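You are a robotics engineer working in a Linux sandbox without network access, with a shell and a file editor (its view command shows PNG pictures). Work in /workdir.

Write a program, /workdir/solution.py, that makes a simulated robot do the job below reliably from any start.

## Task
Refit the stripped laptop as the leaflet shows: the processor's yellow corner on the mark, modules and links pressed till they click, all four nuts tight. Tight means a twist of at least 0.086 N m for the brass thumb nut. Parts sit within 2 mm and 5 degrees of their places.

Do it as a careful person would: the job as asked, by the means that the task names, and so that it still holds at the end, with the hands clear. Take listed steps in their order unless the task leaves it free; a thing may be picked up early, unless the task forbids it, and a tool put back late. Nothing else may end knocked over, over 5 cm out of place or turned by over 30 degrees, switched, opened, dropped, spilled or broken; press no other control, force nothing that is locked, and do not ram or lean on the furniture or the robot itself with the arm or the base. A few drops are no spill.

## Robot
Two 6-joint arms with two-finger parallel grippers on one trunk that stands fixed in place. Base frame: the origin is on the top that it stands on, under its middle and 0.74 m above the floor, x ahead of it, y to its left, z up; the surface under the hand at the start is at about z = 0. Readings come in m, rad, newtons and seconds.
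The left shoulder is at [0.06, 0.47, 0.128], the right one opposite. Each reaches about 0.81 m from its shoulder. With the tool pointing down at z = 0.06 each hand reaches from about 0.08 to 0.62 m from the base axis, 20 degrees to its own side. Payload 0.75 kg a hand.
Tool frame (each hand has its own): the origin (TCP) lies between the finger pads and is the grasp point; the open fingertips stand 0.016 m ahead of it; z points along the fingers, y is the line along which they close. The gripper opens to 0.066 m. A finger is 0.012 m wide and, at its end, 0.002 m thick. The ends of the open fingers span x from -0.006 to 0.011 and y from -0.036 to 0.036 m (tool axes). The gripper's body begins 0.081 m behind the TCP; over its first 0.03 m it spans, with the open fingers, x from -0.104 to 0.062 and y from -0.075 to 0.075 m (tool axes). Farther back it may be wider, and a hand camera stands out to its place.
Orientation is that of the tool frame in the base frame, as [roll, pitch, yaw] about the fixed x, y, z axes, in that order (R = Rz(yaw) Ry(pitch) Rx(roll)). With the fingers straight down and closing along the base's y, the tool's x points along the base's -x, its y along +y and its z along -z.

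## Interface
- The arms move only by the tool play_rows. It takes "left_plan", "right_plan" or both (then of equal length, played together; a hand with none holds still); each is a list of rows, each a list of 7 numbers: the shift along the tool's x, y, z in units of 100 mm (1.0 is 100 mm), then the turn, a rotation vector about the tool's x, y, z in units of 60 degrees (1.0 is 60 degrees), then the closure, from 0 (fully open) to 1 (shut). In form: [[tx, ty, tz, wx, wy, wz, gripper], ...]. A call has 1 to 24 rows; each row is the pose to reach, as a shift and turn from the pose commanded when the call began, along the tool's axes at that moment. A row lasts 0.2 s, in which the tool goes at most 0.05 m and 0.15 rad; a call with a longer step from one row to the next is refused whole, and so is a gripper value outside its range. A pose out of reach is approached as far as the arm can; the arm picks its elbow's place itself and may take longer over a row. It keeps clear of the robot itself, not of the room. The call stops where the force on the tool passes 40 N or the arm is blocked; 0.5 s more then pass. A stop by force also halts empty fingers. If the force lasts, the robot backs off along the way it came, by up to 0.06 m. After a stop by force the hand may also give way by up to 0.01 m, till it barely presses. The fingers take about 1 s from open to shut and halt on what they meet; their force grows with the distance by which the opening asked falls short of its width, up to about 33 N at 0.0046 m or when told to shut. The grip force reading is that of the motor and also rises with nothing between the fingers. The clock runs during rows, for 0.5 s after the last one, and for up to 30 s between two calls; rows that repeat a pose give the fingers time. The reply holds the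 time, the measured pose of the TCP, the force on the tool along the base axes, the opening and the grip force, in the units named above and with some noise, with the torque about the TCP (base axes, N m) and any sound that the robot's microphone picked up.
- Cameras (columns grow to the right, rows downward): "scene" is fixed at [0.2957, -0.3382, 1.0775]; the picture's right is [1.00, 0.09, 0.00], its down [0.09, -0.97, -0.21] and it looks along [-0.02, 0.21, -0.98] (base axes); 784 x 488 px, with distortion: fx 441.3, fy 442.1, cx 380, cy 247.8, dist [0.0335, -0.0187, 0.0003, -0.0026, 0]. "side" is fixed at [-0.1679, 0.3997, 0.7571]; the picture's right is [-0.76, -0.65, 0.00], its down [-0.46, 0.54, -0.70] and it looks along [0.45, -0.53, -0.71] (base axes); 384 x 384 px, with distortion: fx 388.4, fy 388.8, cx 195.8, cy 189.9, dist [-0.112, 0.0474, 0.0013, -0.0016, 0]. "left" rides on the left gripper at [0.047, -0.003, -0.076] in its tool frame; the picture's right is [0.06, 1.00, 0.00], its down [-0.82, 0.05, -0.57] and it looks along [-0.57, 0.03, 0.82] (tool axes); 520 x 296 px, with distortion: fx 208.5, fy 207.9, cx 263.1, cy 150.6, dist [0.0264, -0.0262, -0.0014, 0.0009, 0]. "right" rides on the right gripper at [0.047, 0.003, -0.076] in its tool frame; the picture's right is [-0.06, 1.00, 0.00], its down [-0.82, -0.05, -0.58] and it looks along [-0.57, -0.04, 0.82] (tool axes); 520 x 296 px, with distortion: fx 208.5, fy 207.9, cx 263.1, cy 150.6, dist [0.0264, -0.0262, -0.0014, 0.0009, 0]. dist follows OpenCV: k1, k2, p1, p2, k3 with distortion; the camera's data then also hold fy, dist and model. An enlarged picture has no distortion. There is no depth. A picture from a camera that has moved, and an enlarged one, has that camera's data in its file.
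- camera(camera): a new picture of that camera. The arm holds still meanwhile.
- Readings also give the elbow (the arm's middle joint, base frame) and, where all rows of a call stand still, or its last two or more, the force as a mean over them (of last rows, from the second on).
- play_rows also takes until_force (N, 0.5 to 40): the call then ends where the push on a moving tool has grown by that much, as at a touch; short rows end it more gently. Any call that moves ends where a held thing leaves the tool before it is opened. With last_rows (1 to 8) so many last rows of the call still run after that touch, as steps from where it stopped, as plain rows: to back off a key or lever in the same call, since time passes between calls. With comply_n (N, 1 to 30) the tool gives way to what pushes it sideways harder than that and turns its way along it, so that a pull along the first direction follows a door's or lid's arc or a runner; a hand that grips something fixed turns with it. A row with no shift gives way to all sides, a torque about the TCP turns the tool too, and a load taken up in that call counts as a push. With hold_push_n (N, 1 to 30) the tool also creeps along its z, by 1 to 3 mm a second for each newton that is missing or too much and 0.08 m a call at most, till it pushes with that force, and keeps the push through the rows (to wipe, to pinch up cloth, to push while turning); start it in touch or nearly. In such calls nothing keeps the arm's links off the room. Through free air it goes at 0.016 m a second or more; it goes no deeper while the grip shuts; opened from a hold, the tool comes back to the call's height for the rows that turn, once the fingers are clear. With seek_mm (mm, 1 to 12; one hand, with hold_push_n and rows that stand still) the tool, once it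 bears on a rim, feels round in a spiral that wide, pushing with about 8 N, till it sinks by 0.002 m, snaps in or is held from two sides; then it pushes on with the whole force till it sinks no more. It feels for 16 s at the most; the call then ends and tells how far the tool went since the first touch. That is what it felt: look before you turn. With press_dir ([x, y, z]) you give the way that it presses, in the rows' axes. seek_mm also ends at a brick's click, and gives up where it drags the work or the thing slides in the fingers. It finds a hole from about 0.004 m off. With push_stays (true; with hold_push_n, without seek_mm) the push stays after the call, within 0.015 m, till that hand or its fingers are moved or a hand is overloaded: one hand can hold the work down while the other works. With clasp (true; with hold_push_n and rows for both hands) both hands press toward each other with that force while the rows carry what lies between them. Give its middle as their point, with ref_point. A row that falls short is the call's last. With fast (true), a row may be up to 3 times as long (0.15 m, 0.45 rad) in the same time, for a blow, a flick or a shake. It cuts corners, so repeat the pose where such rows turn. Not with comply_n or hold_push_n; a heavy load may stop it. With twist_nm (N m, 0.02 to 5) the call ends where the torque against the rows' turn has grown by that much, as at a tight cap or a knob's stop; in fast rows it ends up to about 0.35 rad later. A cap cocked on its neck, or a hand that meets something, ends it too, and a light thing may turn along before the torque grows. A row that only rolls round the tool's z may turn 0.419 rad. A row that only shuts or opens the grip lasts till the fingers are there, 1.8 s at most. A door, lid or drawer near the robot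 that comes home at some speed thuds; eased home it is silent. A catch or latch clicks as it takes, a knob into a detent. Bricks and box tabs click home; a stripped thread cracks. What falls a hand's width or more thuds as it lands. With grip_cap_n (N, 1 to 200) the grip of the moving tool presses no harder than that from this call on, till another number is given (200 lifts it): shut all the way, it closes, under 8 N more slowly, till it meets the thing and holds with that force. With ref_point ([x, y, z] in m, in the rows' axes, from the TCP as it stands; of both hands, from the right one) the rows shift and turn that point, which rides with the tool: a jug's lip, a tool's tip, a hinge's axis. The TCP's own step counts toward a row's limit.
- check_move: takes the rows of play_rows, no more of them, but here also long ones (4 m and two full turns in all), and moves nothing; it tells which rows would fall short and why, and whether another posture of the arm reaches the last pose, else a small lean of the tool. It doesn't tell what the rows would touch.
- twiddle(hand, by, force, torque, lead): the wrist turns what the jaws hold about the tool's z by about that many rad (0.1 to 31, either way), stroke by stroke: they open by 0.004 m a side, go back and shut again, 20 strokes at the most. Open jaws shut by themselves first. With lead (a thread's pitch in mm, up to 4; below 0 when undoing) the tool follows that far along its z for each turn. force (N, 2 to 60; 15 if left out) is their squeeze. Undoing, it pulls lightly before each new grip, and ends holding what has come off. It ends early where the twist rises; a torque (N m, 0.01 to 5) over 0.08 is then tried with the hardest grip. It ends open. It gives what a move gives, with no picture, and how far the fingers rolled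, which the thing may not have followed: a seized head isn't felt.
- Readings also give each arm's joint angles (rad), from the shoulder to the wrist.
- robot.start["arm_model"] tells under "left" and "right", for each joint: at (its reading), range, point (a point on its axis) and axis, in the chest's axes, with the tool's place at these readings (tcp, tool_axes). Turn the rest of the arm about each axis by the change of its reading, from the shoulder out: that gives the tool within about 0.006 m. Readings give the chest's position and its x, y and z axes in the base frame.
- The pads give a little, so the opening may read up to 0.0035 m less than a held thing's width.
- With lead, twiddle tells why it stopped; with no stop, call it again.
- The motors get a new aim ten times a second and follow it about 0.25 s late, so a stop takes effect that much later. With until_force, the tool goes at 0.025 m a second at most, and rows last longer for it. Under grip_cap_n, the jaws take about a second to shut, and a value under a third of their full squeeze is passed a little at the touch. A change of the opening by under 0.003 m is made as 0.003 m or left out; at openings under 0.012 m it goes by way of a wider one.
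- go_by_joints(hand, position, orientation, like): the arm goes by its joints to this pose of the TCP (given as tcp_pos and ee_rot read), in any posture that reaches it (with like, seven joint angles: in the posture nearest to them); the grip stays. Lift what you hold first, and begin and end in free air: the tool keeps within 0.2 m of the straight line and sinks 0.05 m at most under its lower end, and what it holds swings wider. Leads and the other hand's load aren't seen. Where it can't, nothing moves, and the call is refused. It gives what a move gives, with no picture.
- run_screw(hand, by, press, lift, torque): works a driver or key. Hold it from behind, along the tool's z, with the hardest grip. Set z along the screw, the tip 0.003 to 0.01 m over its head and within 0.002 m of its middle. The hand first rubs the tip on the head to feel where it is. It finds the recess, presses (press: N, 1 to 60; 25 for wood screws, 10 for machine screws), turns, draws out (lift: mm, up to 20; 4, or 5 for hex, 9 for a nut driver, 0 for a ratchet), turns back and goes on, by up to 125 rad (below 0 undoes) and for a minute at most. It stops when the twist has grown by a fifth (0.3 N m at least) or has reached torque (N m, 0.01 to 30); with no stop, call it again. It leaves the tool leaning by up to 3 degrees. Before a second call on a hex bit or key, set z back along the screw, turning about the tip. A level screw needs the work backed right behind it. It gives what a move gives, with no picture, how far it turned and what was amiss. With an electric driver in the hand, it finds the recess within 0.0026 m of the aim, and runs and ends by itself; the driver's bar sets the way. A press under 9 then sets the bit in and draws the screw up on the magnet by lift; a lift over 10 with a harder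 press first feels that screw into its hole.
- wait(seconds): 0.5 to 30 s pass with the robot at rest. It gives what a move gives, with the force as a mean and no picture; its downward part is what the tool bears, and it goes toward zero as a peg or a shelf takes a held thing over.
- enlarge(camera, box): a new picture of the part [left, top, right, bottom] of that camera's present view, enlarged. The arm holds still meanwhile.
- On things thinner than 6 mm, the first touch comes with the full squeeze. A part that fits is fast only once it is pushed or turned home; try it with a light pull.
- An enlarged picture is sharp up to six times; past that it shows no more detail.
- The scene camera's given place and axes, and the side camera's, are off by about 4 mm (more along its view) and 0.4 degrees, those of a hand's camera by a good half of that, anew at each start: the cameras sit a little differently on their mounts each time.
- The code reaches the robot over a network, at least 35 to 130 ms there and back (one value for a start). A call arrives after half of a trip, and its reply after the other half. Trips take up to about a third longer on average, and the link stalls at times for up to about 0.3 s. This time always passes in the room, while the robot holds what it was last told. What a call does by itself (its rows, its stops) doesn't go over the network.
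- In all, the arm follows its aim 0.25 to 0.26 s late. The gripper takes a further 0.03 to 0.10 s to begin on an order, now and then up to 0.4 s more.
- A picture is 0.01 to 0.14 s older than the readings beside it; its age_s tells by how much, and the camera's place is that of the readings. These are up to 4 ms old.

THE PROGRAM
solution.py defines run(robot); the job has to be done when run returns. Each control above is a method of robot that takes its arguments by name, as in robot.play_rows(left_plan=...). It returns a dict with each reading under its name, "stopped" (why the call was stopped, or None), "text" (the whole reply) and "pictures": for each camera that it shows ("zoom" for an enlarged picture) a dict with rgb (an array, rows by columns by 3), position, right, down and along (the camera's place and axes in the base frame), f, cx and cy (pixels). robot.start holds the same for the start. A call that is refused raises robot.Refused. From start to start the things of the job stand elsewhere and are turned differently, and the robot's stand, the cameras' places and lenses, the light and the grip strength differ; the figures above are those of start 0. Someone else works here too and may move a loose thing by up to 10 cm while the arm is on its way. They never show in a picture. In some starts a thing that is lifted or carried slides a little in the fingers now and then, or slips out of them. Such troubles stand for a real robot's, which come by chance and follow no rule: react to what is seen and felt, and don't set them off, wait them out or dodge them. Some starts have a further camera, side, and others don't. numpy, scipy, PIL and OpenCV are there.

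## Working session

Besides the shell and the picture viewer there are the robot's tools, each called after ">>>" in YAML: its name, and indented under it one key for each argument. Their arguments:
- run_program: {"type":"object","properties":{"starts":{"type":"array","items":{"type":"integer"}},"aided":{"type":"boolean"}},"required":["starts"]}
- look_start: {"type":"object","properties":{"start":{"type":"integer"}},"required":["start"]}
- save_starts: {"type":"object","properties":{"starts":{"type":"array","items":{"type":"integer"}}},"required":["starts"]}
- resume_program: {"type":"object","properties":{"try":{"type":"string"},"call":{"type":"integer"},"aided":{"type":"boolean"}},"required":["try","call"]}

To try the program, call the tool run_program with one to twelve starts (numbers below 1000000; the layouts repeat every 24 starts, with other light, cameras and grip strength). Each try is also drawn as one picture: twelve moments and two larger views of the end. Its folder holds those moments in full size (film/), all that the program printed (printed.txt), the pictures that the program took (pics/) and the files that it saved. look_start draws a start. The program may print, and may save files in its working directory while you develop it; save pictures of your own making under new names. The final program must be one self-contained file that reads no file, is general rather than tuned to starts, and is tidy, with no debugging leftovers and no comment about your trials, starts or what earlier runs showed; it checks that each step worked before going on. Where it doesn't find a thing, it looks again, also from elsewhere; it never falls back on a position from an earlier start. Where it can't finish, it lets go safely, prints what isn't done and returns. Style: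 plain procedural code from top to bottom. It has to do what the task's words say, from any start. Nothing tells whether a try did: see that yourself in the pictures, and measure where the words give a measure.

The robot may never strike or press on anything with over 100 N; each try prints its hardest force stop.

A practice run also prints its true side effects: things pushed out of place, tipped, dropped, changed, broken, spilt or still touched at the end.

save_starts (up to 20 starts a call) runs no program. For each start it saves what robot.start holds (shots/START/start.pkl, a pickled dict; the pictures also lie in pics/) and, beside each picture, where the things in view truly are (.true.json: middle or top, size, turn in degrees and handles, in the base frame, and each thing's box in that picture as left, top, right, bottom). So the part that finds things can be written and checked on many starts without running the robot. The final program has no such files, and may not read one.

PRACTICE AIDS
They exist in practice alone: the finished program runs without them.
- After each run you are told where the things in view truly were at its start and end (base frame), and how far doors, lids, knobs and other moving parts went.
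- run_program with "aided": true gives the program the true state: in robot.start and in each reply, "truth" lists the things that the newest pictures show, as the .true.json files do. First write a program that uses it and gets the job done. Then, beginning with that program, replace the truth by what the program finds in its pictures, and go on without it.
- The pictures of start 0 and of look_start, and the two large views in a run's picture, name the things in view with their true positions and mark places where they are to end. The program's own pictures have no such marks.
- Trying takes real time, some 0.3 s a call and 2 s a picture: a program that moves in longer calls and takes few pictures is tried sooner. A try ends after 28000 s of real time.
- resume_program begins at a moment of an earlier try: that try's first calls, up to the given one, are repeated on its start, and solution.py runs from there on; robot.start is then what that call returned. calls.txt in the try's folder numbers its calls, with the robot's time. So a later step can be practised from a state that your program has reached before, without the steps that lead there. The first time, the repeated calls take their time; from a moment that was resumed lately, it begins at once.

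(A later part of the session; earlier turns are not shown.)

```bash
cd /workdir; cat src/c_arm.py src/d_seeing.py
```

```text
# ------------------------------------------------------------------ the arms

HANDS = ("left", "right")
UPPER_ARM, FOREARM, HAND, WIDEST = (0.0595, 0, 0.3), 0.3, 0.1998, 0.066
DOWN, TIP = pose(turn=np.diag([-1.0, 1.0, -1.0])), pose([0, 0, 0.016])
STIFFNESS = np.array([43, 265, 227, 10, 37, 10.0])
# What may be amiss in an arm's readings: its six joints' zeros, its camera's mount, its stand and its fingers' seat.
ARM_DOUBT = np.r_[0.012, 0.02, 0.02, [0.05] * 3, [3 * MM] * 3, [0.005] * 3, [6 * MM] * 2, 2 * MM, 0.002, 0.002, 0.008,
                  1.2 * MM, 0.6 * MM, 0.5 * MM]
ARM_DRIFT = np.r_[[0.0003] * 3, [0.0006] * 3, [0] * 6, 0.25 * MM, 0.25 * MM, 0.1 * MM, 0, 0, 0.0005, 0, 0, 0]
NUDGE = np.r_[[0] * 12, 7 * MM, 7 * MM, 0, 0, 0, 0.02, 0, 0, 0]
VIEW_DOUBT = np.r_[0.12 * MM, 0.12 * MM, 0.35 * MM, 0.003, 0.003, 0.001]


def about(axis, angle):
    return pose(turn=np.eye(3)[axis] * angle)


def raised(place, height):
    return pose([0, 0, height]) @ place


def tool_at(arm, q):
    elbow = pose(arm["shoulder"]) @ about(2, q[0]) @ about(1, q[1]) @ pose(UPPER_ARM) @ about(1, q[2])
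    return elbow @ pose([0, 0, FOREARM], [0, 0, q[3]]) @ about(1, q[4]) @ pose([0, 0, HAND], [0, 0, q[5]])


def joints_at(arm, tool):
    """The joint angles, elbow up, for a pose of the tool; the arm is stretched toward a pose out of reach."""
    wrist = tool[:3, 3] - HAND * tool[:3, 2] - arm["shoulder"]
    upper, kink = norm(UPPER_ARM), np.arctan2(UPPER_ARM[0], UPPER_ARM[2])
    bend = np.arccos(np.clip((wrist @ wrist - upper ** 2 - FOREARM ** 2) / (2 * upper * FOREARM), -1, 1))
    waist = np.arctan2(wrist[1], wrist[0])
    lift = np.arctan2(norm(wrist[:2]), wrist[2]) - np.arctan2(FOREARM * np.sin(bend), upper + FOREARM * np.cos(bend))
    rest = (about(2, waist) @ about(1, lift + bend))[:3, :3].T @ tool[:3, :3]
    return np.array([waist, lift - kink, bend + kink, np.arctan2(rest[1, 2], rest[0, 2]),
                     np.arccos(np.clip(rest[2, 2], -1, 1)), np.arctan2(rest[2, 1], -rest[2, 0])])


def true_tool(arm, q=None, errors=None):
    """Where the tool truly is at these readings of the joints."""
    errors = arm["errors"] if errors is None else errors
    return pose(errors[12:15], errors[15:18]) @ tool_at(arm, (arm["q"] if q is None else q) + errors[:6]) @ pose(errors[18:])


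def mount(arm, errors):
    return pose(errors[6:9], errors[9:12]) @ arm["eye"]


def readings_for(arm, tool):
    """The readings of the joints at which the tool truly has this pose."""
    errors = arm["errors"]
    return joints_at(arm, inverse(pose(errors[12:15], errors[15:18])) @ tool @ pose(-errors[18:])) - errors[:6]


def read_tool(reply, hand):
    return pose(reply[hand + "_tcp_pos"], Rotation.from_euler("xyz", reply[hand + "_ee_rot"]).as_matrix())


def new_arm(start, hand):
    arm = {"hand": hand, "side": 1 if hand == "left" else -1, "closure": 0.0, "held": None, "busy": True,
           "lead": np.zeros(6),
           "shoulder": np.add(start["chest position"], start["arm_model"][hand]["point"][1]),
           "eye": inverse(read_tool(start, hand)) @ as_view(start["pictures"][hand])["pose"],
           "lens": as_view(start["pictures"][hand]), "errors": np.r_[[0] * 18, 1.4 * MM, 0, 0], "doubt": np.diag(ARM_DOUBT ** 2)}
    take_readings(arm, start)
    return arm


def take_readings(arm, reply):
    hand = arm["hand"]
    arm["q"] = joints_at(arm, read_tool(reply, hand))
    arm["opening"] = reply[hand + "_opening"]
    arm["force"] = np.array(reply.get(hand + "_mean force", reply[hand + "_force"]))
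    arm["twist"] = reply[hand + "_moment"][2]


def friction_leads(arm, q):
    """By how much each joint's command leads the joint while it turns backward, and forward."""
    tool = tool_at(arm, q)
    wrist, tip = [norm(carry(tool, [0, 0, -back])[:2] - arm["shoulder"][:2]) for back in (HAND, 0)]
    sag = np.array([0, 2 - 47 * wrist, -8.5, 0, 1 - 69 * (tip - wrist), 0])
    friction = np.array([2.6, 29 * wrist, 7, 3, 4, 3])
    return 0.001 * (sag - friction), 0.001 * (sag + friction)


def leads_toward(arm, start, goal, lead):
    """The leads for going from start to goal: by their friction for the joints that turn, else as they are."""
    backward, forward = friction_leads(arm, goal)
    return np.where(np.abs(goal - start) > 0.004, np.where(goal > start, forward, backward), lead)


def levers(arm):
    """How the fingertips shift and turn, in the base's axes, with each joint."""
    tool = true_tool(arm)
    steps = [gap(tool @ TIP, true_tool(arm, arm["q"] + step) @ TIP) for step in 1e-4 * np.eye(6)]
    return np.kron(np.eye(2), tool[:3, :3]) @ np.transpose(steps) / 1e-4


def row_between(start, goal, closure):
    return [*(gap(start, goal) / np.repeat([0.1, np.pi / 3], 3)).tolist(), closure]


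def play(cell, arm, aims, **options):
    """Play rows through the given commands (joint angles). Returns why they were stopped, or None."""
    way = [arm["q"] + arm["lead"]]
    for aim in aims:
        step = gap(tool_at(arm, way[-1]), tool_at(arm, aim))
        rows = max(norm(step[:3]) / 0.048, norm(step[3:]) / 0.146)
        way += list(np.linspace(way[-1], aim, int(1.4 * rows) + 2 if rows > 1 else 2)[1:])
    for first in range(1, len(way), 24):
        chunk, commanded = way[first:first + 24], tool_at(arm, way[first - 1])
        rows = [row_between(commanded, tool_at(arm, aim), arm["closure"]) for aim in chunk]
        reply = cell["robot"].play_rows(**{arm["hand"] + "_plan": rows}, **options)
        take_readings(arm, reply)
        cell["heard"] += [reply["heard"]] if "heard" in reply else []
        short = [key for key in reply if "out of reach" in key]
        arm["lead"] = np.mean(friction_leads(arm, arm["q"]), axis=0) if reply["stopped"] or short else chunk[-1] - arm["q"]
        if "left the tool" in str(reply["stopped"]):
            arm["held"] = None
        if reply["stopped"] or short:
            return reply["stopped"] or short[0]
    return None


def way_between(arm, start, goal):
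    """Joint angles along a way on which the tool swings round the shoulder at an even radius and height."""
    ends = [tool_at(arm, q) for q in (start, goal)]
    first, last = [(end[0, 3] - arm["shoulder"][0]) + 1j * (end[1, 3] - arm["shoulder"][1]) for end in ends]
    count = int(max(norm(ends[1][:3, 3] - ends[0][:3, 3]) / 0.006, np.abs(goal - start).max() / 0.025)) + 1
    way = []
    for share in np.arange(1, count) / count:
        tool = tool_at(arm, start + share * (goal - start))
        spot = (abs(first) + share * (abs(last) - abs(first))) * np.exp(1j * (np.angle(first) + share * np.angle(last / first)))
        tool[:3, 3] = [*(arm["shoulder"][:2] + [spot.real, spot.imag]), (1 - share) * ends[0][2, 3] + share * ends[1][2, 3]]
        way.append(joints_at(arm, tool))
    return way + [goal]


def move(cell, arm, *tools, pace=0.045):
    """Move the tool through true poses, at most pace a row, with each joint's command ahead of it by its friction."""
    way = [arm["q"]]
    for tool in tools:
        way += way_between(arm, way[-1], readings_for(arm, tool))
    lead, anchor, aims, pending = arm["lead"], arm["q"], [], None
    last = tool_at(arm, anchor + lead)
    for q in way[1:]:
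        lead, anchor = leads_toward(arm, anchor, q, lead), np.where(np.abs(q - anchor) > 0.004, q, anchor)
        step = gap(last, tool_at(arm, q + lead))
        if pending is not None and (norm(step[:3]) > pace or norm(step[3:]) > 0.14):
            aims.append(pending)
            last = tool_at(arm, pending)
        pending = q + lead
    return play(cell, arm, aims + [pending])


def miss(arm, target):
    """How far the fingertips are from where target has them."""
    return (true_tool(arm) @ TIP - target @ TIP)[:3, 3]


def steer(cell, arm, target, aside):
    """Come straight down to target in even steps, learning from each how far the commands must lead.

    Comes again from above till the fingertips end within aside of their line. Returns whether they do."""
    for slack in aside * np.array([1, 1, 1.3, 2]):
        off = miss(arm, target)
        on_line = readings_for(arm, raised(target, off[2]))
        if norm(off[:2]) > 2.5 * MM or off[2] < 7 * MM or np.abs(on_line - arm["q"]).max() > 0.012:
            move(cell, arm, raised(target, max(off[2], 11 * MM)), pace=0.01)
        top, forces = max(miss(arm, target)[2], 0), []
        arm["bias"] = leads_toward(arm, readings_for(arm, raised(target, top)), readings_for(arm, target), arm["lead"])
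        arm["unloaded"], heights = 2.0, np.linspace(top, 0, int(top / 0.003) + 2)[1:]
        for step, height in enumerate([*heights, 0, 0, 0]):
            if step >= len(heights) and miss(arm, target)[2] < 2 * MM:
                break
            if play(cell, arm, [readings_for(arm, raised(target, height)) + arm["bias"]]) or arm["force"][2] > 9:
                return False
            arm["bias"] = arm["bias"] + max(0.45, 1 / (step + 1.5)) * (arm["lead"] - arm["bias"])
            forces.append(arm["force"][2])
        arm["unloaded"] = max(np.median(forces), 1.5)
        if norm(miss(arm, target)[:2]) < slack:
            return True
    return False


def lower(cell, arm, target, beyond):
    """Go on down from where steer has led, till something bears the hand or it is by beyond under target."""
    height = (true_tool(arm, arm["q"] + arm["lead"] - arm["bias"]) @ TIP - target @ TIP)[2, 3]
    for _ in range(14):
        way_left = miss(arm, target)[2] + beyond
        height -= min(way_left, 2.5 * MM)
        if (way_left < 0.8 * MM or arm["force"][2] > arm["unloaded"] + 3.5
                or play(cell, arm, [readings_for(arm, raised(target, height)) + arm["bias"]])):
            break


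def push(cell, arm, force):
    """Push straight down by so many newtons more, on something that the hand already touches."""
    return play(cell, arm, [arm["q"] + arm["lead"] - share * force * levers(arm)[2] / STIFFNESS for share in (0.5, 1)])


def relax(cell, arm):
    """Take all push off the hand, where it is."""
    return play(cell, arm, [arm["q"] + np.mean(friction_leads(arm, arm["q"]), axis=0)] * 2)


def set_opening(cell, arm, opening):
    arm["closure"] = float(np.clip((WIDEST - opening) / WIDEST, 0, 1))
    return play(cell, arm, [arm["q"] + arm["lead"]] * 3)


# ------------------------------------------------------------------ looking

SURE, LIKELY = 0.6, 0.35


def enlarged(cell, camera, lens, points=None):
    """A new picture without distortion: the camera's whole view, or the part of it that holds these points."""
    size = np.array(lens["rgb"].shape[1::-1])
    spots = np.array([[0, 0], size]) if points is None else np.clip(project(lens, points), 0, size)
    half = size / 2 * np.clip((np.ptp(spots, axis=0) / size).max(), 1 / 6, 1)
    middle = np.clip((spots.min(axis=0) + spots.max(axis=0)) / 2, half, size - half)
    frame = np.r_[middle - half, middle + half].round().astype(int).tolist()
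    return as_view(cell["robot"].enlarge(camera=camera, box=frame)["pictures"]["zoom"])


def camera_at(arm, q, errors):
    return true_tool(arm, q, errors) @ mount(arm, errors)


def look(cell, arm, points=None):
    """A picture of the hand's camera, with its true pose and with what the fingers hide."""
    view = enlarged(cell, arm["hand"], dict(arm["lens"], pose=camera_at(arm, arm["q"], arm["errors"])), points)
    view["q"] = joints_at(arm, view["pose"] @ inverse(arm["eye"]))
    view["pose"] = camera_at(arm, view["q"], arm["errors"])
    view["blind"] = [carry(inverse(mount(arm, arm["errors"])), (bulk + [0, arm["opening"] / 2, 0]) * [1, side, 1])
                     for bulk in FINGER_BULK for side in (-1, 1)]
    return view


def corners(model, place, margin=0.0):
    low, high = model["low"] - margin, model["high"] + margin
    return carry(place, [(x, y, z) for x in (low[0], high[0]) for y in (low[1], high[1]) for z in (low[2], high[2])])


def cropped(view, points):
    size = np.array(view["rgb"].shape[1::-1])
    spots = project(view, points)
    first = np.clip(spots.min(axis=0), 0, size - 24).astype(int)
    last = np.clip(spots.max(axis=0), first + 24, size).astype(int)
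    return dict(view, rgb=view["rgb"][first[1]:last[1], first[0]:last[0]], centre=view["centre"] - first)


def learn(arm, view, model, place=None, covers=()):
    """Fit a model whose place is known (the tool's, if none is given), and lay what differs to the arm's errors.

    A fit well off the expected place counts only where it is clearly better: then the laptop has been nudged."""
    def seen(errors):
        return inverse(camera_at(arm, view["q"], errors)) @ (true_tool(arm, view["q"], errors) if place is None else place)

    def attempt(guess, search, nudge):
        unsure = arm["doubt"] + np.diag(ARM_DRIFT ** 2 + (nudge * NUDGE) ** 2)
        doubt = slope @ unsure @ slope.T + lever @ np.diag(VIEW_DOUBT ** 2) @ lever.T
        found, share, knowledge = fit([view], model, guess, doubt, search, covers, prior)
        return found, share - 0.07 * bool(nudge), 0.2 * knowledge, unsure, doubt

    expected = seen(arm["errors"])
    slope = np.transpose([gap(expected, seen(arm["errors"] + step)) for step in 1e-5 * np.eye(len(ARM_DOUBT))]) / 1e-5
    view["pose"] = camera_at(arm, view["q"], arm["errors"])
    prior = view["pose"] @ expected
    tip = inverse(prior) @ true_tool(arm, view["q"]) @ TIP
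    lever = np.transpose([gap(np.eye(4), tip @ pose(step[:3], step[3:]) @ inverse(tip)) for step in 1e-5 * np.eye(6)]) / 1e-5
    spread = np.sqrt(np.trace((slope @ arm["doubt"] @ slope.T)[:2, :2]))
    best = attempt(prior, np.clip(4 * spread, 0.002, 0.016), 0)
    for shift in sorted(((u, v, 0) for u in range(-2, 3) for v in range(-2, 3)), key=norm)[:21]:
        if best[1] < 0.5:
            best = max(best, attempt(prior @ pose(0.014 * np.array(shift)), 0.012, 3), key=by_score)
    sideways = [(2.7 * MM, 0, 0), (-2.7 * MM, 0, 0), (0, 2.7 * MM, 0), (0, -2.7 * MM, 0)]
    best = max([best] + [attempt(best[0] @ pose(shift), 0.002, 1) for shift in sideways], key=by_score)
    found, share, knowledge, unsure, doubt = best
    if share < 0.4:
        return False
    gain = unsure @ slope.T
    arm["errors"] = arm["errors"] + gain @ np.linalg.solve(doubt, gap(prior, found))
    unsure = unsure - gain @ knowledge @ np.linalg.solve(np.eye(6) + doubt @ knowledge, gain.T)
    arm["doubt"] = (unsure + unsure.T) / 2
    view["pose"] = camera_at(arm, view["q"], arm["errors"])
    return True


def discord(view, model, place, covers):
    """How unlike the model's colours are those that the view shows on its upper faces."""
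    faces = paint(view, model, place)
    faces[hidden_pixels(view, covers)] = -1
    kernel = np.ones((3, 3), np.uint8)
    faces[cv2.erode(faces, kernel) != cv2.dilate(faces, kernel)] = -1
    offs, weights = [], []
    for face, area in zip(*np.unique(faces[(faces >= 0) & (faces % 2 == 0)], return_counts=True)):
        off = tints(np.median(view["rgb"][faces == face], axis=0)) - tints(model["colours"][face])
        offs.append(off * [0.6, 0.6, 0.2] if model["shiny"][face] else off)
        weights.append(area ** 0.25)
    if not offs:
        return 1.0
    offs = np.array(offs)
    offs[:, 2] -= np.clip(np.average(offs[:, 2], weights=weights), -0.2, 0.2)
    return float(np.average(np.minimum(np.linalg.norm(offs, axis=1), 1), weights=weights))


def match(views, model, guess, doubt, search, covers=(), prior=None):
    """The fitted pose, and a score that is near 1 where edges and colours suit."""
    views = [cropped(view, corners(model, guess, 1.5 * search + 5 * MM)) for view in views]
    place, share, _ = fit(views, model, guess, doubt, search, covers, prior)
    return place, share - 0.7 * discord(views[-1], model, place, covers)


def by_score(found):
    return found[1]


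def levelled(place):
    return pose(place[:3, 3], [0, 0, heading(place)])


def recognise(views, kind, guess, search, covers=()):
    """The likeliest pose near guess of a thing that may lie aslant, or turned so that it looks much the same."""
    def attempt(place, reach, tilt):
        found, score = match(views, kind["model"], place, [reach, reach, 0.006, tilt, tilt, 0.15], reach, covers)
        return found, score - 0.4 * tilt

    def turned(place, tilt):
        return [attempt(place @ pose(kind["pivot"], [0, 0, turn]) @ pose(-kind["pivot"]), 0.003, tilt) for turn in kind["alike"]]

    flat = attempt(levelled(guess), search, 0.005)
    best = max([flat] + turned(flat[0], 0.005), key=by_score)
    middle = (kind["model"]["low"] + kind["model"]["high"]) / 2
    tilts = [(0, 0)] + [(0.22, 0), (-0.22, 0), (0, 0.22), (0, -0.22)] * int(best[1] < SURE)
    aslant = max([attempt(guess, search, 0.15)]
                 + [attempt(best[0] @ pose(middle, [a, b, 0]) @ pose(-middle), search, 0.15) for a, b in tilts], key=by_score)
    return best if best[1] > aslant[1] else max([aslant] + turned(aslant[0], 0.15), key=by_score)


def sightings(view, kind, around, reach, count):
    """Where within reach of a point the view seems to show things of this kind, with a score for each."""
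    model, places = kind["model"], []
    turns = np.arange(0, 1 if kind["round"] else 360, 10) * DEG
    span = norm(model["high"] - model["low"])
    for rough, _ in likely_places(view, model, pose(around), reach, turns[::2], 2 * count + 4, 14 + 90 * span):
        nearby = cropped(view, corners(model, rough, 0.7 * span))
        places += likely_places(nearby, model, pose(rough[:3, 3]), 0.15 * span, turns, 1, 45)
    return [recognise([view], kind, place, 0.005) for place, _ in sorted(places, key=by_score)[::-1][:count]]


def overview(cell):
    """The scene camera's picture of the work place, put together from enlarged pieces."""
    lens, times = cell["scene"], 3
    size = np.array(lens["rgb"].shape[1::-1])
    whole = dict(lens, f=lens["f"] * times, centre=(lens["centre"] + 0.5) * times - 0.5,
                 rgb=np.zeros((*size[::-1] * times, 3), np.float32))
    area = np.stack(np.meshgrid(np.linspace(-0.53, 0.53, 40), np.linspace(-0.3, 0.33, 30), [0.0]), axis=-1)
    spots = np.clip(project(lens, carry(cell["laptop"], area.reshape(-1, 3))), 0, size - 1)
    step = size / times - 12
    first = spots.min(axis=0)
    for piece in np.unique((spots - first) // step, axis=0):
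        corner = np.clip(first + piece * step - 6, 0, size - size / times)
        frame = np.r_[corner, corner + size / times].astype(int).tolist()
        view = as_view(cell["robot"].enlarge(camera="scene", box=frame)["pictures"]["zoom"])
        scale = whole["f"] / view["f"]
        cv2.warpAffine(view["rgb"], np.c_[scale * np.eye(2), whole["centre"] - scale * view["centre"]],
                       tuple(size * times), whole["rgb"], cv2.INTER_LINEAR, cv2.BORDER_TRANSPARENT)
    return whole
```

```bash
cd /workdir; cat src/e_planning.py src/f_finding.py
```

```text
# ------------------------------------------------------------------ choosing how to hold things and where to go

LEANS = np.radians([0, 10, -10, 20, -20, 28, -28, 35, -35])
SAFE_HEIGHT = 0.052


def relief(cell, without=None):
    """The height in mm of all that is known to lie about, on a millimetre grid round the laptop."""
    standing = [(cell["mat"], cell["laptop"]), (cell["bench"], cell["laptop"])] + cell["rests"]
    standing += [(thing["kind"]["model"], thing["pose"]) for thing in cell["loose"] if thing is not without]
    tops = []
    for model, place in standing:
        points = carry(inverse(cell["laptop"]) @ place, model["walls"][:, 0]) / MM
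        tops += [points[first:last] for first, last in model["runs"]]
    heights = np.zeros((1500, 1500), np.uint8)
    for top in sorted(tops, key=lambda top: top[:, 2].max()):
        fill(heights, top[None, :, :2] + 750, round(top[:, 2].max()))
    return cv2.dilate(heights, np.ones((3, 3), np.uint8))


def clearance(cell, heights, points):
    """How far the points are above what lies under them."""
    points = carry(inverse(cell["laptop"]), points)
    column, row = np.clip(points[:, :2] / MM + 750.5, 0, 1499).astype(int).T
    return points[:, 2] - heights[row, column] * MM


def both_fingers(tool, opening):
    right = FINGERTIP + [0, opening / 2, 0]
    return carry(tool, np.r_[right, right * [1, -1, 1]])


def room_behind(cell, points):
    """How far the points are from the leaflet, which leans back behind the mat, and from the wall beyond it."""
    u, v, z = carry(inverse(cell["laptop"]), points).T
    leaflet = np.maximum(0.87 * (0.218 + 0.57 * z - v), np.maximum(np.abs(u) - 0.255, z - 0.28))
    return np.minimum(leaflet, 0.41 - v).min()


def strain(cell, arm, tool):
    """How awkward a pose is for the arm: 0 at ease, and infinite where it cannot or must not go."""
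    q, body = readings_for(arm, tool), carry(tool, GRIPPER_BODY)
    margins = np.array([(q[2] - 0.62) / 0.45, (3.0 - q[2]) / 0.2, (1.17 - q[1]) / 0.08,
                        (76 * DEG + arm["side"] * q[0]) / (7 * DEG), (2.3 - abs(q[3])) / 0.8,
                        (q[4] - 0.35) / 0.4, (2.15 - q[4]) / 0.12, (2.9 - abs(q[5])) / 0.5,
                        (norm(tool[:2, 3] - arm["shoulder"][:2]) - 0.115) / 0.09,
                        (np.linalg.norm(body[:, :2], axis=1).min() - 0.04) / 0.04,
                        (room_behind(cell, body) - 0.008) / 0.02])
    return np.inf if margins.min() < 0 else float((np.maximum(1 - margins, 0) ** 2).sum())


def hold_for(pinch, flip, lean):
    """The tool's pose in the part's frame. A leaning finger has its lowest corner near the point of the grip."""
    u, v, tip, _, along_u, _ = pinch
    slant = np.clip(lean / (20 * DEG), -1, 1)
    tip += (5.1 - 4.1 * abs(slant)) * abs(np.sin(lean))
    facing = pose(np.array([u, v, tip]) * MM, [0, 0, flip + along_u * np.pi / 2])
    return facing @ DOWN @ about(1, lean) @ pose(np.array([4.1 * slant - 2.4, 0, -16]) * MM)


def roomiest(cell, heights, tool, width, spares):
    """The widest of the openings that lets the fingertips in as low as any, and how far they are from touching."""
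    openings = [min(width + spare * MM, WIDEST) for spare in spares]
    rooms = [min(clearance(cell, heights, both_fingers(tool, (each + width) / 2)).min(),
                 clearance(cell, heights, both_fingers(tool, each)).min(), 0.002) for each in openings]
    best = int(np.argmax(np.array(rooms) > max(rooms) - 0.3 * MM))
    return openings[best], rooms[best]


def cost_at(cell, arm, heights, place, hold, width):
    """What speaks against having the part at place in this hold, with the opening that suits there."""
    tool = place @ hold
    cost = strain(cell, arm, tool) + strain(cell, arm, raised(tool, 0.03))
    if cost == np.inf or clearance(cell, heights, carry(tool, GRIPPER_BODY[:-1])).min() < 0.008:
        return np.inf, WIDEST, 0.0
    opening, room = roomiest(cell, heights, tool, width, (16, 11, 7))
    return cost + 40 * max(0.0, width + 0.011 - opening), opening, room


def ways_to_take(cell, thing, place, heights):
    """Every hold in which a hand can take the thing from this place, the easiest first."""
    kind, ways = thing["kind"], []
    flips = np.arange(0, 360, 15 if kind["round"] else 180) * DEG
    for arm in cell["arms"]:
        for rank, pinch in enumerate(kind["grips"]):
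            for lean in LEANS[5:] if kind["toppled"] else LEANS:
                for flip in flips:
                    hold, width = hold_for(pinch, flip, lean), pinch[5] * MM
                    cost, opening, room = cost_at(cell, arm, heights, place, hold, width)
                    if cost < np.inf:
                        lift = np.clip(1.2 * MM - room, 0, (pinch[3] - pinch[2]) * MM)
                        cost += 0.3 * rank + 2 * lean ** 2 - 0.3 * lean + 150 * lift + 1000 * max(0.0, -room - lift)
                        ways.append({"arm": arm, "hold": raised(hold, lift), "width": width, "opening": opening,
                                     "lean": lean, "cost": cost + 0.15 * np.abs(readings_for(arm, place @ hold) - arm["q"]).max()})
    return sorted(ways, key=lambda way: way["cost"])


def best_goal(cell, way, goals, heights):
    """Of the (pose, cost) goals, the one that is best reached in this hold: its whole cost and its pose."""
    best = np.inf, None
    for goal, extra in goals:
        if extra < best[0]:
            cost, _, room = cost_at(cell, way["arm"], heights, goal, way["hold"], way["width"])
            cost += extra + 1500 * max(0.0, -room - 1.5 * MM)
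            best = (cost, goal) if cost < best[0] else best
    return best


def best_way(cell, thing, place, goals, heights, upright=False, checked=False):
    """The easiest way to bring the thing from place to one of the goals in one hold, or None."""
    best = {"cost": np.inf}
    ways = [way for way in ways_to_take(cell, thing, place, heights) if not upright or way["lean"] == 0]
    for way in ways[:40]:
        if way["cost"] < best["cost"]:
            cost, goal = best_goal(cell, way, goals, heights)
            if way["cost"] + cost < best["cost"] and (not checked or can_reach(cell, way["arm"], place @ way["hold"])):
                best = dict(way, cost=way["cost"] + cost, goal=goal)
    return best if best["cost"] < np.inf else None


def can_reach(cell, arm, tool):
    """Ask the robot whether the arm gets to this pose without meeting its own body."""
    way = [tool_at(arm, arm["q"])]
    for stage in (raised(tool, 0.06), tool):
        q = way_between(arm, joints_at(arm, way[-1]), readings_for(arm, stage))
        way += [tool_at(arm, q[k]) for k in np.linspace(0, len(q) - 1, 6).astype(int)[1:]]
    rows = [row_between(tool_at(arm, arm["q"] + arm["lead"]), each, arm["closure"]) for each in way[1:]]
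    answer = cell["robot"].check_move(**{arm["hand"] + "_plan": rows})
    short = "".join(str(why) for key, why in answer.items() if "fall short" in key)
    return not ("robot's body" in short and str(len(rows)) in short.split("(")[0])


def spun(kind, place):
    """The poses that are as good as place: for a round thing, any turn of it."""
    return [place @ about(2, turn) for turn in np.arange(0, 360, 20 if kind["round"] else 360) * DEG]


def landings(cell, thing, heights):
    """Places in the battery's bay, or on the battery once that is in, where the thing can be set down for a new hold."""
    kind, places = thing["kind"], []
    for u in (0, -35, 35, -65, 65):
        for turn in np.arange(0, 1 if kind["round"] else 360, 45) * DEG:
            place = cell["laptop"] @ pose([u * MM, -70 * MM, 0], [0, 0, turn])
            under = -clearance(cell, heights, carry(place, kind["model"]["points"] * [1.3, 1.15, 0]))
            if np.ptp(under) < 0.5 * MM:
                places.append(raised(place, under.max()))
    return places


def plan(cell, thing, seat):
    """How to take the thing: straight to its seat where one hold serves for both, else to a landing on the way."""
    kind, heights = thing["kind"], relief(cell, thing)
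    if kind["toppled"]:
        tipped = [each @ pose([0, 0, 8.5 * MM], [0, np.pi / 3, 0]) @ pose([0, 0, -7.5 * MM], [0, 0, flip])
                  for each in landings(cell, thing, heights) for flip in (0, np.pi)]
        way = best_way(cell, thing, thing["pose"], [(each, 0.0) for each in tipped], heights, False, True)
        return way and dict(way, final=False)
    seats = [(each, 0.0) for each in spun(kind, seat)]
    direct = best_way(cell, thing, thing["pose"], seats, heights, kind["round"], True)
    if direct and direct["cost"] < 3.5:
        return dict(direct, final=True)
    stages = []
    for place in landings(cell, thing, heights):
        onward = best_way(cell, thing, place, seats, heights, kind["round"])
        if onward:
            stages += [(each, onward["cost"] + 2.5) for each in spun(kind, place)]
    relay = best_way(cell, thing, thing["pose"], sorted(stages, key=by_score), heights, False, True)
    if direct and (not relay or direct["cost"] < relay["cost"]):
        return dict(direct, final=True)
    return relay and dict(relay, final=False)


def outline_of(arm, tool):
    """Points of the gripper and of what it holds."""
    held = [corners(arm["held"]["kind"]["model"], tool @ inverse(arm["hold"]))] if arm["held"] else []
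    return np.vstack([carry(tool, GRIPPER_BODY), both_fingers(tool, arm["opening"])] + held)


def travel(cell, arm, tool):
    """Go to a pose over everything on the table, low, and clear of the leaflet. The other arm makes room."""
    for other in cell["arms"]:
        if other is not arm and other["busy"]:
            park(cell, other)
    arm["busy"] = True
    here = true_tool(arm)
    if norm(gap(here, tool)[:3]) < 0.045 and norm((tool - here)[:2, 3]) < 0.022 and norm(gap(here, tool)[3:]) < 0.3:
        return move(cell, arm, tool, pace=0.015)
    routes = []
    for radius in (1.0, 0.44, 0.36):
        stops = [raised(end, max(0.0, SAFE_HEIGHT - outline_of(arm, end)[:, 2].min())) for end in (here, tool)]
        for k, end in enumerate(stops[:]):
            out = np.r_[end[:2, 3] - arm["shoulder"][:2], 0]
            stops.insert(k + 1, pose(-out * max(0.0, 1 - radius / norm(out))) @ end)
        joints = [readings_for(arm, stop) for stop in stops]
        passed = [outline_of(arm, true_tool(arm, q)) for a, b in zip(joints, joints[1:]) for q in way_between(arm, a, b)[::3]]
        extra = max(0.0, SAFE_HEIGHT - np.vstack(passed)[:, 2].min())
        routes.append(([raised(stop, extra) for stop in stops], min(room_behind(cell, np.vstack(passed)), 0.015)))
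        if routes[-1][1] >= 0.015:
            break
    stops = max(routes, key=by_score)[0]
    return move(cell, arm, *stops) or move(cell, arm, tool, pace=0.015)


def park(cell, arm, outward=0.06):
    """Put the arm aside, out of the scene camera's and the other arm's way, with its command set to its readings."""
    place = pose(arm["shoulder"] + [0.17, arm["side"] * outward, 0.12], [0, 0, np.arctan2(arm["side"] * outward, 0.17)])
    here = true_tool(arm)
    move(cell, arm, raised(here, max(0.0, 0.1 - here[2, 3])), place @ DOWN)
    arm["busy"] = outward < 0
    here = tool_at(arm, arm["q"])
    with suppress(cell["robot"].Refused):
        take_readings(arm, cell["robot"].go_by_joints(hand=arm["hand"], position=here[:3, 3].tolist(),
                                                     orientation=Rotation.from_matrix(here[:3, :3]).as_euler("xyz").tolist()))
        arm["lead"] = np.zeros(6)


# ------------------------------------------------------------------ finding the laptop and the parts

SCENE_DOUBT = [0.02, 0.02, 0.008, 0.003, 0.003, 0.05]


def find_laptop(cell):
    """Find the laptop with the scene camera. Returns the overview, or None."""
    view, rest = enlarged(cell, "scene", cell["scene"]), pose([0.3, 0, 0], [0, 0, -np.pi / 2])
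    guesses = likely_places(view, cell["bench"], rest, (0.15, 0.3), np.arange(-20, 21, 4) * DEG, 4, 110)
    found = [match([view], cell["bench"], guess, SCENE_DOUBT, 0.012) for guess, _ in guesses]
    cell["laptop"] = max(found, key=by_score, default=[rest])[0]
    whole = overview(cell)
    place, score = match([whole], cell["bench"], cell["laptop"], SCENE_DOUBT, 0.004)
    cell["laptop"] = pose([*place[:2, 3], 0], [0, 0, heading(place)])
    return whole if score > 0.25 else None


def survey_table(cell, view):
    """Set the scene camera's pose right by the laptop, and look for the missing parts in its overview."""
    place, score = max((match([view], cell["bench"], cell["laptop"], SCENE_DOUBT, reach) for reach in (0.004, 0.012)), key=by_score)
    if score > 0.25:
        cell["scene"]["pose"] = view["pose"] = cell["laptop"] @ inverse(place) @ view["pose"]
    survey(cell, view, carry(cell["laptop"], [0, 0.015, 0.009]), (0.32, 0.53))


def calibrate(cell, arm):
    """Learn the arm's errors from its fingertips and from views of the laptop in unlike postures."""
    views = []
    for u, v, turn, lean in [(150, 0, 1.5, 0), (100, -60, 1.5, 0), (40, -60, -0.75, 0.4), (150, -60, -0.75, 0.4),
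                             (150, 60, -1.5, 0.4), (150, 60, -2.3, -0.35)]:
        spot = carry(cell["laptop"], [-u * MM * arm["side"], v * MM, 0.1])
        inward = np.arctan2(*(arm["shoulder"] - spot)[1::-1])
        tool = pose(spot, [0, 0, inward + turn * arm["side"]]) @ DOWN @ about(1, lean)
        if strain(cell, arm, tool) < np.inf and not travel(cell, arm, tool):
            if not views:
                tips = dict(look(cell, arm, both_fingers(true_tool(arm), arm["opening"] + 0.02)), blind=[])
                learn(arm, tips, fingertips(arm["opening"]))
            views.append(look(cell, arm))
            learn(arm, views[-1], cell["bench"], cell["laptop"])
    if len(views) < 3:
        return False
    arm["doubt"] = np.diag(ARM_DOUBT ** 2)
    learn(arm, tips, fingertips(arm["opening"]))
    return sum(learn(arm, view, cell["bench"], cell["laptop"]) for view in views) > 2


def overlap(one, other):
    """Whether two sightings are of the same thing: the middle of one lies on the other."""
    for a, b in ((one, other), (other, one)):
        model = a["kind"]["model"]
        spot = (inverse(a["pose"]) @ b["pose"])[:2, 3]
        if (spot > 0.9 * model["low"][:2]).all() and (spot < 0.9 * model["high"][:2]).all():
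            return True
    return False


def missing(cell, name):
    return len(cell["kinds"][name]["seats"]) > sum(thing["kind"]["name"] == name for thing in cell["loose"] + cell["fitted"])


def lookalike(cell, view, thing):
    """Whether a sighting is a picture on the leaflet or, for a nut, something of the laptop that is coloured like brass."""
    place, eye = thing["pose"][:3, 3], view["pose"][:3, 3]
    if room_behind(cell, np.linspace(place, eye, 100)) < -0.005:
        return True
    if thing["kind"]["name"] != "nut":
        return False
    faces = paint(cropped(view, corners(thing["kind"]["model"], thing["pose"])), cell["bench"], cell["laptop"])
    red, _, blue = cell["bench"]["colours"][faces].reshape(-1, 3).T
    return np.mean(red > blue + 60) > 0.12


def survey(cell, view, around, reach):
    """Add to the known loose things those that are still missing and that the view shows within reach of a point."""
    candidates = []
    for kind in cell["kinds"].values():
        if missing(cell, kind["name"]):
            for place, score in sightings(view, kind, around, reach, 12 if kind["name"] == "nut" else 4):
                candidates.append(({"kind": kind, "pose": place}, score))
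    for thing, score in sorted(candidates, key=lambda each: (each[0]["kind"]["name"] == "nut", -each[1])):
        name = thing["kind"]["name"]
        known = cell["loose"] + [other for other in cell["fitted"] + cell["mirages"] if other["kind"]["name"] == name]
        if score > 0.25 and missing(cell, name) and not any(overlap(thing, other) for other in known):
            cell["loose"] += [] if lookalike(cell, view, thing) else [thing]


def nearest(cell, name, seat):
    things = [thing for thing in cell["loose"] if thing["kind"]["name"] == name]
    return min(things, key=lambda thing: norm(gap(thing["pose"], seat)[:3]), default=None)


def search(cell, name, seat):
    """A loose thing of this name: one that is known, else one that the scene camera or a hand's camera finds."""
    for outward in (0.06, -0.17):
        if nearest(cell, name, seat) is None:
            for arm in cell["arms"]:
                park(cell, arm, outward)
            survey_table(cell, overview(cell))
    for arm in cell["arms"]:
        for swing, radius in [(swing, radius) for radius in (0.3, 0.48) for swing in (-1.2, -0.75, -0.3, 0.15)]:
            turn = pose(arm["shoulder"] * [1, 1, 0], [0, 0, swing * arm["side"]])
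            tool = turn @ pose([radius, 0, 0.16], [0, 0, np.pi]) @ DOWN
            if nearest(cell, name, seat) is None and strain(cell, arm, tool) < np.inf:
                travel(cell, arm, tool)
                set_opening(cell, arm, WIDEST)
                survey(cell, look(cell, arm), carry(turn, [radius, 0, 0.009]), 0.22)
    if nearest(cell, name, seat) is None:
        cell["mirages"] = []
    return nearest(cell, name, seat)


def forget(cell, thing):
    cell["loose"] = [other for other in cell["loose"] if other is not thing]
```

```bash
cd /workdir; cat src/g_job.py
```

```text
# ------------------------------------------------------------------ taking and putting

def close_look(cell, arm, thing, margin):
    return look(cell, arm, corners(thing["kind"]["model"], thing["pose"], margin))


def spot(cell, thing, way):
    """Go over the thing and see just how it lies. Returns whether it is there."""
    arm = way["arm"]
    travel(cell, arm, raised(thing["pose"] @ way["hold"] @ pose([0, 0, -0.03]), 0.025))
    set_opening(cell, arm, WIDEST)
    view = close_look(cell, arm, thing, 0.025)
    found = [(kind, *each) for kind in cell["kinds"].values() if kind["name"] == thing["kind"]["name"]
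             for each in [recognise([view], kind, thing["pose"], 0.012), *sightings(view, kind, thing["pose"][:3, 3], 0.02, 1)]]
    kind, place, score = max(found, key=lambda each: each[2])
    if score > LIKELY:
        thing.update(kind=kind, pose=place)
    return score > LIKELY


def grip(cell, arm, tool, width):
    """Come down to tool and shut the fingers. Returns whether they have met a thing of this width; else they open again."""
    opening = WIDEST * (1 - arm["closure"])
    if steer(cell, arm, raised(tool, 2.5 * MM), 1.5 * MM):
        lower(cell, arm, tool, 0)
    if norm(miss(arm, tool)[:2]) > 3 * MM or miss(arm, tool)[2] > 1.5 * MM:
        return False
    set_opening(cell, arm, 0)
    if -4 * MM < arm["opening"] - width < 2 * MM:
        return True
    set_opening(cell, arm, opening)
    return False


def take(cell, thing, way):
    """Grip the thing and lift it. Returns whether the hand holds it."""
    arm = way["arm"]
    travel(cell, arm, raised(thing["pose"] @ way["hold"], 0.022))
    view = close_look(cell, arm, thing, 0.008)
    place, score = match([view], thing["kind"]["model"], thing["pose"], [0.002] * 3 + [0.01, 0.01, 0.03], 0.004)
    if score < 0.25:
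        return False
    thing["pose"] = place
    set_opening(cell, arm, way["opening"])
    if grip(cell, arm, place @ way["hold"], way["width"]):
        arm.update(held=thing, hold=inverse(place) @ true_tool(arm), width=way["width"], origin=place)
        arm["hold"] = arm["hold"] @ pose([0, inverse(arm["hold"])[1, 3] - inverse(way["hold"])[1, 3], 0])
        cell["rests"].append((thing["kind"]["sole"], place))
        forget(cell, thing)
    move(cell, arm, raised(true_tool(arm), 0.03), pace=0.008)
    if arm["force"][2] < -10:
        put_back(cell, arm)
    return holding(arm)


def holding(arm):
    """Whether the fingers still have their thing between them."""
    if arm["held"] and arm["opening"] < 0.5 * arm["width"]:
        arm["held"] = None
    return arm["held"] is not None


def check_hold(cell, arm):
    """See how the thing sits in the fingers, and where the hand is over the laptop. Returns whether the laptop was seen."""
    thing = arm["held"]
    model = thing["kind"]["model"]
    view = look(cell, arm)
    seen = learn(arm, view, cell["bench"], cell["laptop"], [(model, true_tool(arm, view["q"]) @ inverse(arm["hold"]))])
    thing["pose"] = true_tool(arm) @ inverse(arm["hold"])
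    view = close_look(cell, arm, thing, 0.008)
    tool = true_tool(arm, view["q"])
    guess = tool @ inverse(arm["hold"])
    place, score = match([view], model, guess, [1 * MM, 1 * MM, 0.4 * MM, 0.02, 0.02, 0.02], 0.003)
    if score < 0.5:
        slid = match([view], model, guess, [0.005] * 3 + [0.15] * 3, 0.01)
        place, score = slid if slid[1] > score + 0.1 else (place, score)
    if score > 0.25:
        arm["hold"] = inverse(place) @ tool
    return seen


def land(cell, arm, tool, entry):
    """Come down from over tool till something bears the hand, past pins or guides that begin at the height entry."""
    steer(cell, arm, raised(tool, entry + 3 * MM), 1.1 * MM)
    lower(cell, arm, tool, 0.012)


def put(cell, arm, goal, entry=0.0, slack=0.006, tries=5):
    """Set the held thing down at goal. Returns whether it came down to within slack; the hand still grips it."""
    for _ in range(tries):
        travel(cell, arm, raised(goal @ arm["hold"], entry + 0.016))
        if not holding(arm):
            return False
        if not check_hold(cell, arm):
            travel(cell, arm, raised(goal @ arm["hold"], 0.07))
            if not check_hold(cell, arm):
                continue
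            travel(cell, arm, raised(goal @ arm["hold"], entry + 0.016))
        land(cell, arm, goal @ arm["hold"], entry)
        if not holding(arm) or miss(arm, goal @ arm["hold"])[2] < slack:
            return holding(arm)
    return False


def let_go(cell, arm):
    """Open the fingers where they are, as far as there is room, and rise. Returns the thing."""
    thing, arm["held"] = arm["held"], None
    thing["pose"] = true_tool(arm) @ inverse(arm["hold"])
    relax(cell, arm)
    set_opening(cell, arm, roomiest(cell, relief(cell), true_tool(arm), arm["width"], (12, 8, 5))[0])
    move(cell, arm, raised(true_tool(arm), 0.03), pace=0.008)
    return thing


def put_back(cell, arm):
    """Leave what the hand still holds where it was taken from."""
    if holding(arm):
        travel(cell, arm, raised(arm["origin"] @ arm["hold"], 0.016))
        land(cell, arm, arm["origin"] @ arm["hold"], 0)
    if holding(arm):
        cell["loose"].append(let_go(cell, arm))


def inspect(cell, arm, thing, seat):
    """Measure where a thing that was just let go lies. Returns whether that is on its seat."""
    model = thing["kind"]["model"]
    set_opening(cell, arm, WIDEST)
    learn(arm, look(cell, arm), cell["bench"], cell["laptop"], [(model, thing["pose"])])
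    view = close_look(cell, arm, thing, 0.01)
    found = [match([view], model, guess, [0.003] * 3 + [0.04] * 3, 0.004) for guess in (seat, thing["pose"])]
    thing["pose"], score = max(found, key=by_score)
    off = gap(seat, thing["pose"])
    return score > LIKELY and norm(off[:2]) < 1.7 * MM and off[2] < 2.6 * MM and norm(off[3:]) < 3.5 * DEG


# ------------------------------------------------------------------ pressing and screwing

STROKE, PITCH, NUT_GRIP = 2.75, 0.7 * MM, 35.3 * MM


def press(cell, arm, thing):
    """Press on a module or link with the shut fingertips till it clicks. Returns the arm that did it."""
    top = (0, 0, thing["kind"]["model"]["high"][2] / MM, 0, False, 0)
    ways = [(each, levelled(thing["pose"]) @ hold_for(top, flip, lean), 3 * lean ** 2 + 0.4 * (each is not arm))
            for each in cell["arms"] for flip in np.arange(4) * np.pi / 2 for lean in LEANS]
    arm, tool, _ = min(ways, key=lambda way: way[2] + strain(cell, *way[:2]) + 0.1 * norm(gap(true_tool(way[0]), way[1])))
    set_opening(cell, arm, 0)
    travel(cell, arm, raised(tool, 0.016))
    learn(arm, look(cell, arm), cell["bench"], cell["laptop"], [(thing["kind"]["model"], thing["pose"])])
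    land(cell, arm, tool, 0)
    for _ in range(9):
        if "snap" in cell["heard"] or arm["force"][2] > 32 or push(cell, arm, 4):
            break
    relax(cell, arm)
    move(cell, arm, raised(tool, 0.025), pace=0.008)
    return arm


def seat_part(cell, arm, seat):
    """Lay the held part on its seat, and press it home if it is one that clicks. Returns whether that is done."""
    thing, kind = arm["held"], arm["held"]["kind"]
    cell["heard"] = []
    put(cell, arm, seat, kind["entry"], (3.2 if kind["clicks"] else 2.2) * MM)
    if not holding(arm):
        return False
    done = inspect(cell, arm, let_go(cell, arm), seat)
    if kind["clicks"]:
        for _ in range(3):
            if done and "snap" not in cell["heard"]:
                arm = press(cell, arm, thing)
                done = inspect(cell, arm, thing, seat)
        done = "snap" in cell["heard"]
    if done:
        add_to_bench(cell, thing, seat)
    else:
        cell["loose"].append(thing)
    return done


def screwed(seat, turn):
    """The motion of a nut that is turned down by this angle on the stud at seat."""
    return pose(seat[:3, 3] - [0, 0, PITCH * turn / (2 * np.pi)], [0, 0, -turn]) @ pose(-seat[:3, 3])


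def wound_back(arm, seat, tool):
    """The tool's pose, turned about the stud so that the wrist is at the beginning of a stroke."""
    return pose(seat[:3, 3], [0, 0, STROKE + readings_for(arm, tool)[5]]) @ pose(-seat[:3, 3]) @ tool


def stroke(cell, arm, seat, **options):
    """Turn the held nut down its stud till the wrist is near its end. Returns why that was stopped, or None."""
    start, whole = true_tool(arm), max(STROKE - arm["q"][5], 0)
    turns = np.linspace(0, whole, int(whole / 0.135) + 2)[1:]
    return play(cell, arm, [readings_for(arm, screwed(seat, turn) @ start) + arm["lead"] for turn in turns], **options)


def withstands_pull(cell, arm):
    """Whether a light pull leaves the hand where it is; else it has risen by some millimetres."""
    start = true_tool(arm)
    for _ in range(16):
        if miss(arm, start)[2] > 4 * MM or push(cell, arm, -2.5):
            break
        if arm["force"][2] < -6.5:
            return not relax(cell, arm)
    return False


def withstands_twist(cell, arm):
    """Wind the wrist's command ahead of the wrist in small steps. Returns whether the twist rose high enough."""
    twists = []
    for _ in range(24):
        play(cell, arm, [arm["q"] + arm["lead"] + [0, 0, 0, 0, 0, 0.008]] * 3)
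        twists.append(arm["twist"])
        if len(twists) > 3 and np.mean(twists[-4:]) > 0.18:
            break
    return np.mean(twists[-4:]) > 0.14


def thread_on(cell, arm, seat):
    """Set the held nut on its stud and give it a first turn. Returns whether the thread has taken."""
    for attempt in range(9):
        aside = about(2, 2.4 * attempt)[:3, 0] * 0.9 * MM * (attempt > 2)
        goal = pose(aside) @ wound_back(arm, seat, seat @ arm["hold"]) @ inverse(arm["hold"])
        if put(cell, arm, goal, tries=1):
            stroke(cell, arm, seat)
        if not holding(arm) or withstands_pull(cell, arm):
            return holding(arm)
    return False


def grip_anew(cell, arm, seat):
    """Let go of the nut, wind the wrist back over it and take it by its upper part. Returns whether it is held."""
    tool = pose([*seat[:2, 3], NUT_GRIP]) @ hold_for((0, 0, 0, 0, False, 0), 0, 0)
    tool = wound_back(arm, seat, tool)
    relax(cell, arm)
    set_opening(cell, arm, arm["width"] + 8 * MM)
    for attempt in range(3):
        move(cell, arm, raised(true_tool(arm), 0.015), raised(tool, 0.016))
        if attempt:
            learn(arm, look(cell, arm), cell["bench"], cell["laptop"])
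        if grip(cell, arm, tool, arm["width"]):
            return True
    return False


def tighten(cell, arm, seat):
    """Turn the nut down, stroke by stroke. Returns whether it then withstands the twist."""
    for _ in range(14):
        if not grip_anew(cell, arm, seat):
            return False
        for _ in range(3):
            if arm["q"][5] < STROKE - 0.4 and stroke(cell, arm, seat, twist_nm=0.08) and withstands_twist(cell, arm):
                return True
    return False


def screw_on(cell, arm, seat):
    """Screw the held nut down on its stud. Returns whether it is tight, and None where it has not gone on at all."""
    thing = arm["held"]
    if not thread_on(cell, arm, seat):
        return put_back(cell, arm)
    tight = tighten(cell, arm, seat)
    seat = pose([*seat[:2, 3], NUT_FOOT * MM], seat[:3, :3])
    arm.update(held=thing, hold=inverse(seat) @ true_tool(arm))
    inspect(cell, arm, let_go(cell, arm), seat)
    add_to_bench(cell, thing, seat)
    park(cell, arm)
    return tight


# ------------------------------------------------------------------ the job

ORDER = [("blue speaker", 0), ("red speaker", 0), ("fan", 0), ("fan", 1), ("port board", 0), ("processor", 0),
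         ("heat sink", 0), ("nut", 0), ("nut", 1), ("radio card", 0), ("drive", 0), ("drive", 1), ("memory module", 0),
         ("memory module", 1), ("battery", 0), ("nut", 2), ("nut", 3), ("red link", 0), ("yellow link", 0)]


def fetch(cell, name, seat):
    """Find a part of this name and take it. Returns the way in which it is held, or None."""
    thing = search(cell, name, seat)
    if thing is None:
        return None
    way = plan(cell, thing, seat)
    way = way and spot(cell, thing, way) and plan(cell, thing, seat)
    if way and take(cell, thing, way):
        return way
    thing["misses"] = thing.get("misses", 0) + 1
    if not way or thing["misses"] > 2:
        forget(cell, thing)
        cell["mirages"].append(thing)
    return None


def add_to_bench(cell, thing, seat):
    u, v, height = gap(cell["laptop"], seat)[:3] / MM
    cell["prisms"] += [(outline + [u, v], foot + height, top + height, colour) for outline, foot, top, colour in thing["kind"]["prisms"]]
    cell["bench"] = laptop_shape(cell["prisms"])
    cell["fitted"].append(thing)


def fit_part(cell, name, number):
    """Bring a part of this name to its seat, by way of a new hold where one won't do. Returns whether that worked."""
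    seat = cell["laptop"] @ pose(np.array(cell["kinds"][name]["seats"][number]) * MM)
    for _ in range(10):
        way = fetch(cell, name, seat)
        if way and not way["final"]:
            put(cell, way["arm"], way["goal"])
            if holding(way["arm"]):
                cell["loose"].append({"kind": cell["kinds"][name], "pose": levelled(let_go(cell, way["arm"])["pose"])})
        elif way and name == "nut":
            tight = screw_on(cell, way["arm"], seat)
            if tight is not None:
                return tight
        elif way and seat_part(cell, way["arm"], seat):
            return True
    return False


def get_ready(cell):
    """Find the laptop and the parts, and learn the arms' errors. Returns whether that worked."""
    for outward in (0.06, -0.17):
        for arm in cell["arms"]:
            park(cell, arm, outward)
        view = find_laptop(cell)
        if view:
            survey_table(cell, view)
            return all(calibrate(cell, arm) or calibrate(cell, arm) for arm in cell["arms"])
    return False


def run(robot):
    cell = {"robot": robot, "arms": [new_arm(robot.start, hand) for hand in HANDS], "kinds": all_kinds(),
            "scene": as_view(robot.start["pictures"]["scene"]), "mat": shape(mat_prisms(), 50), "prisms": laptop_prisms(),
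            "bench": laptop_shape(laptop_prisms()), "loose": [], "fitted": [], "mirages": [], "rests": [], "heard": []}
    to_do = list(ORDER)
    try:
        if get_ready(cell):
            while to_do and fit_part(cell, *to_do[0]):
                to_do.pop(0)
    except robot.Refused as refusal:
        print("The robot refused a call:", refusal)
    for arm in sorted(cell["arms"], key=lambda arm: not arm["busy"]):
        with suppress(robot.Refused):
            put_back(cell, arm)
            park(cell, arm)
    print("Not done: " + ", ".join(name for name, _ in to_do) if to_do else "All parts are fitted.")
```

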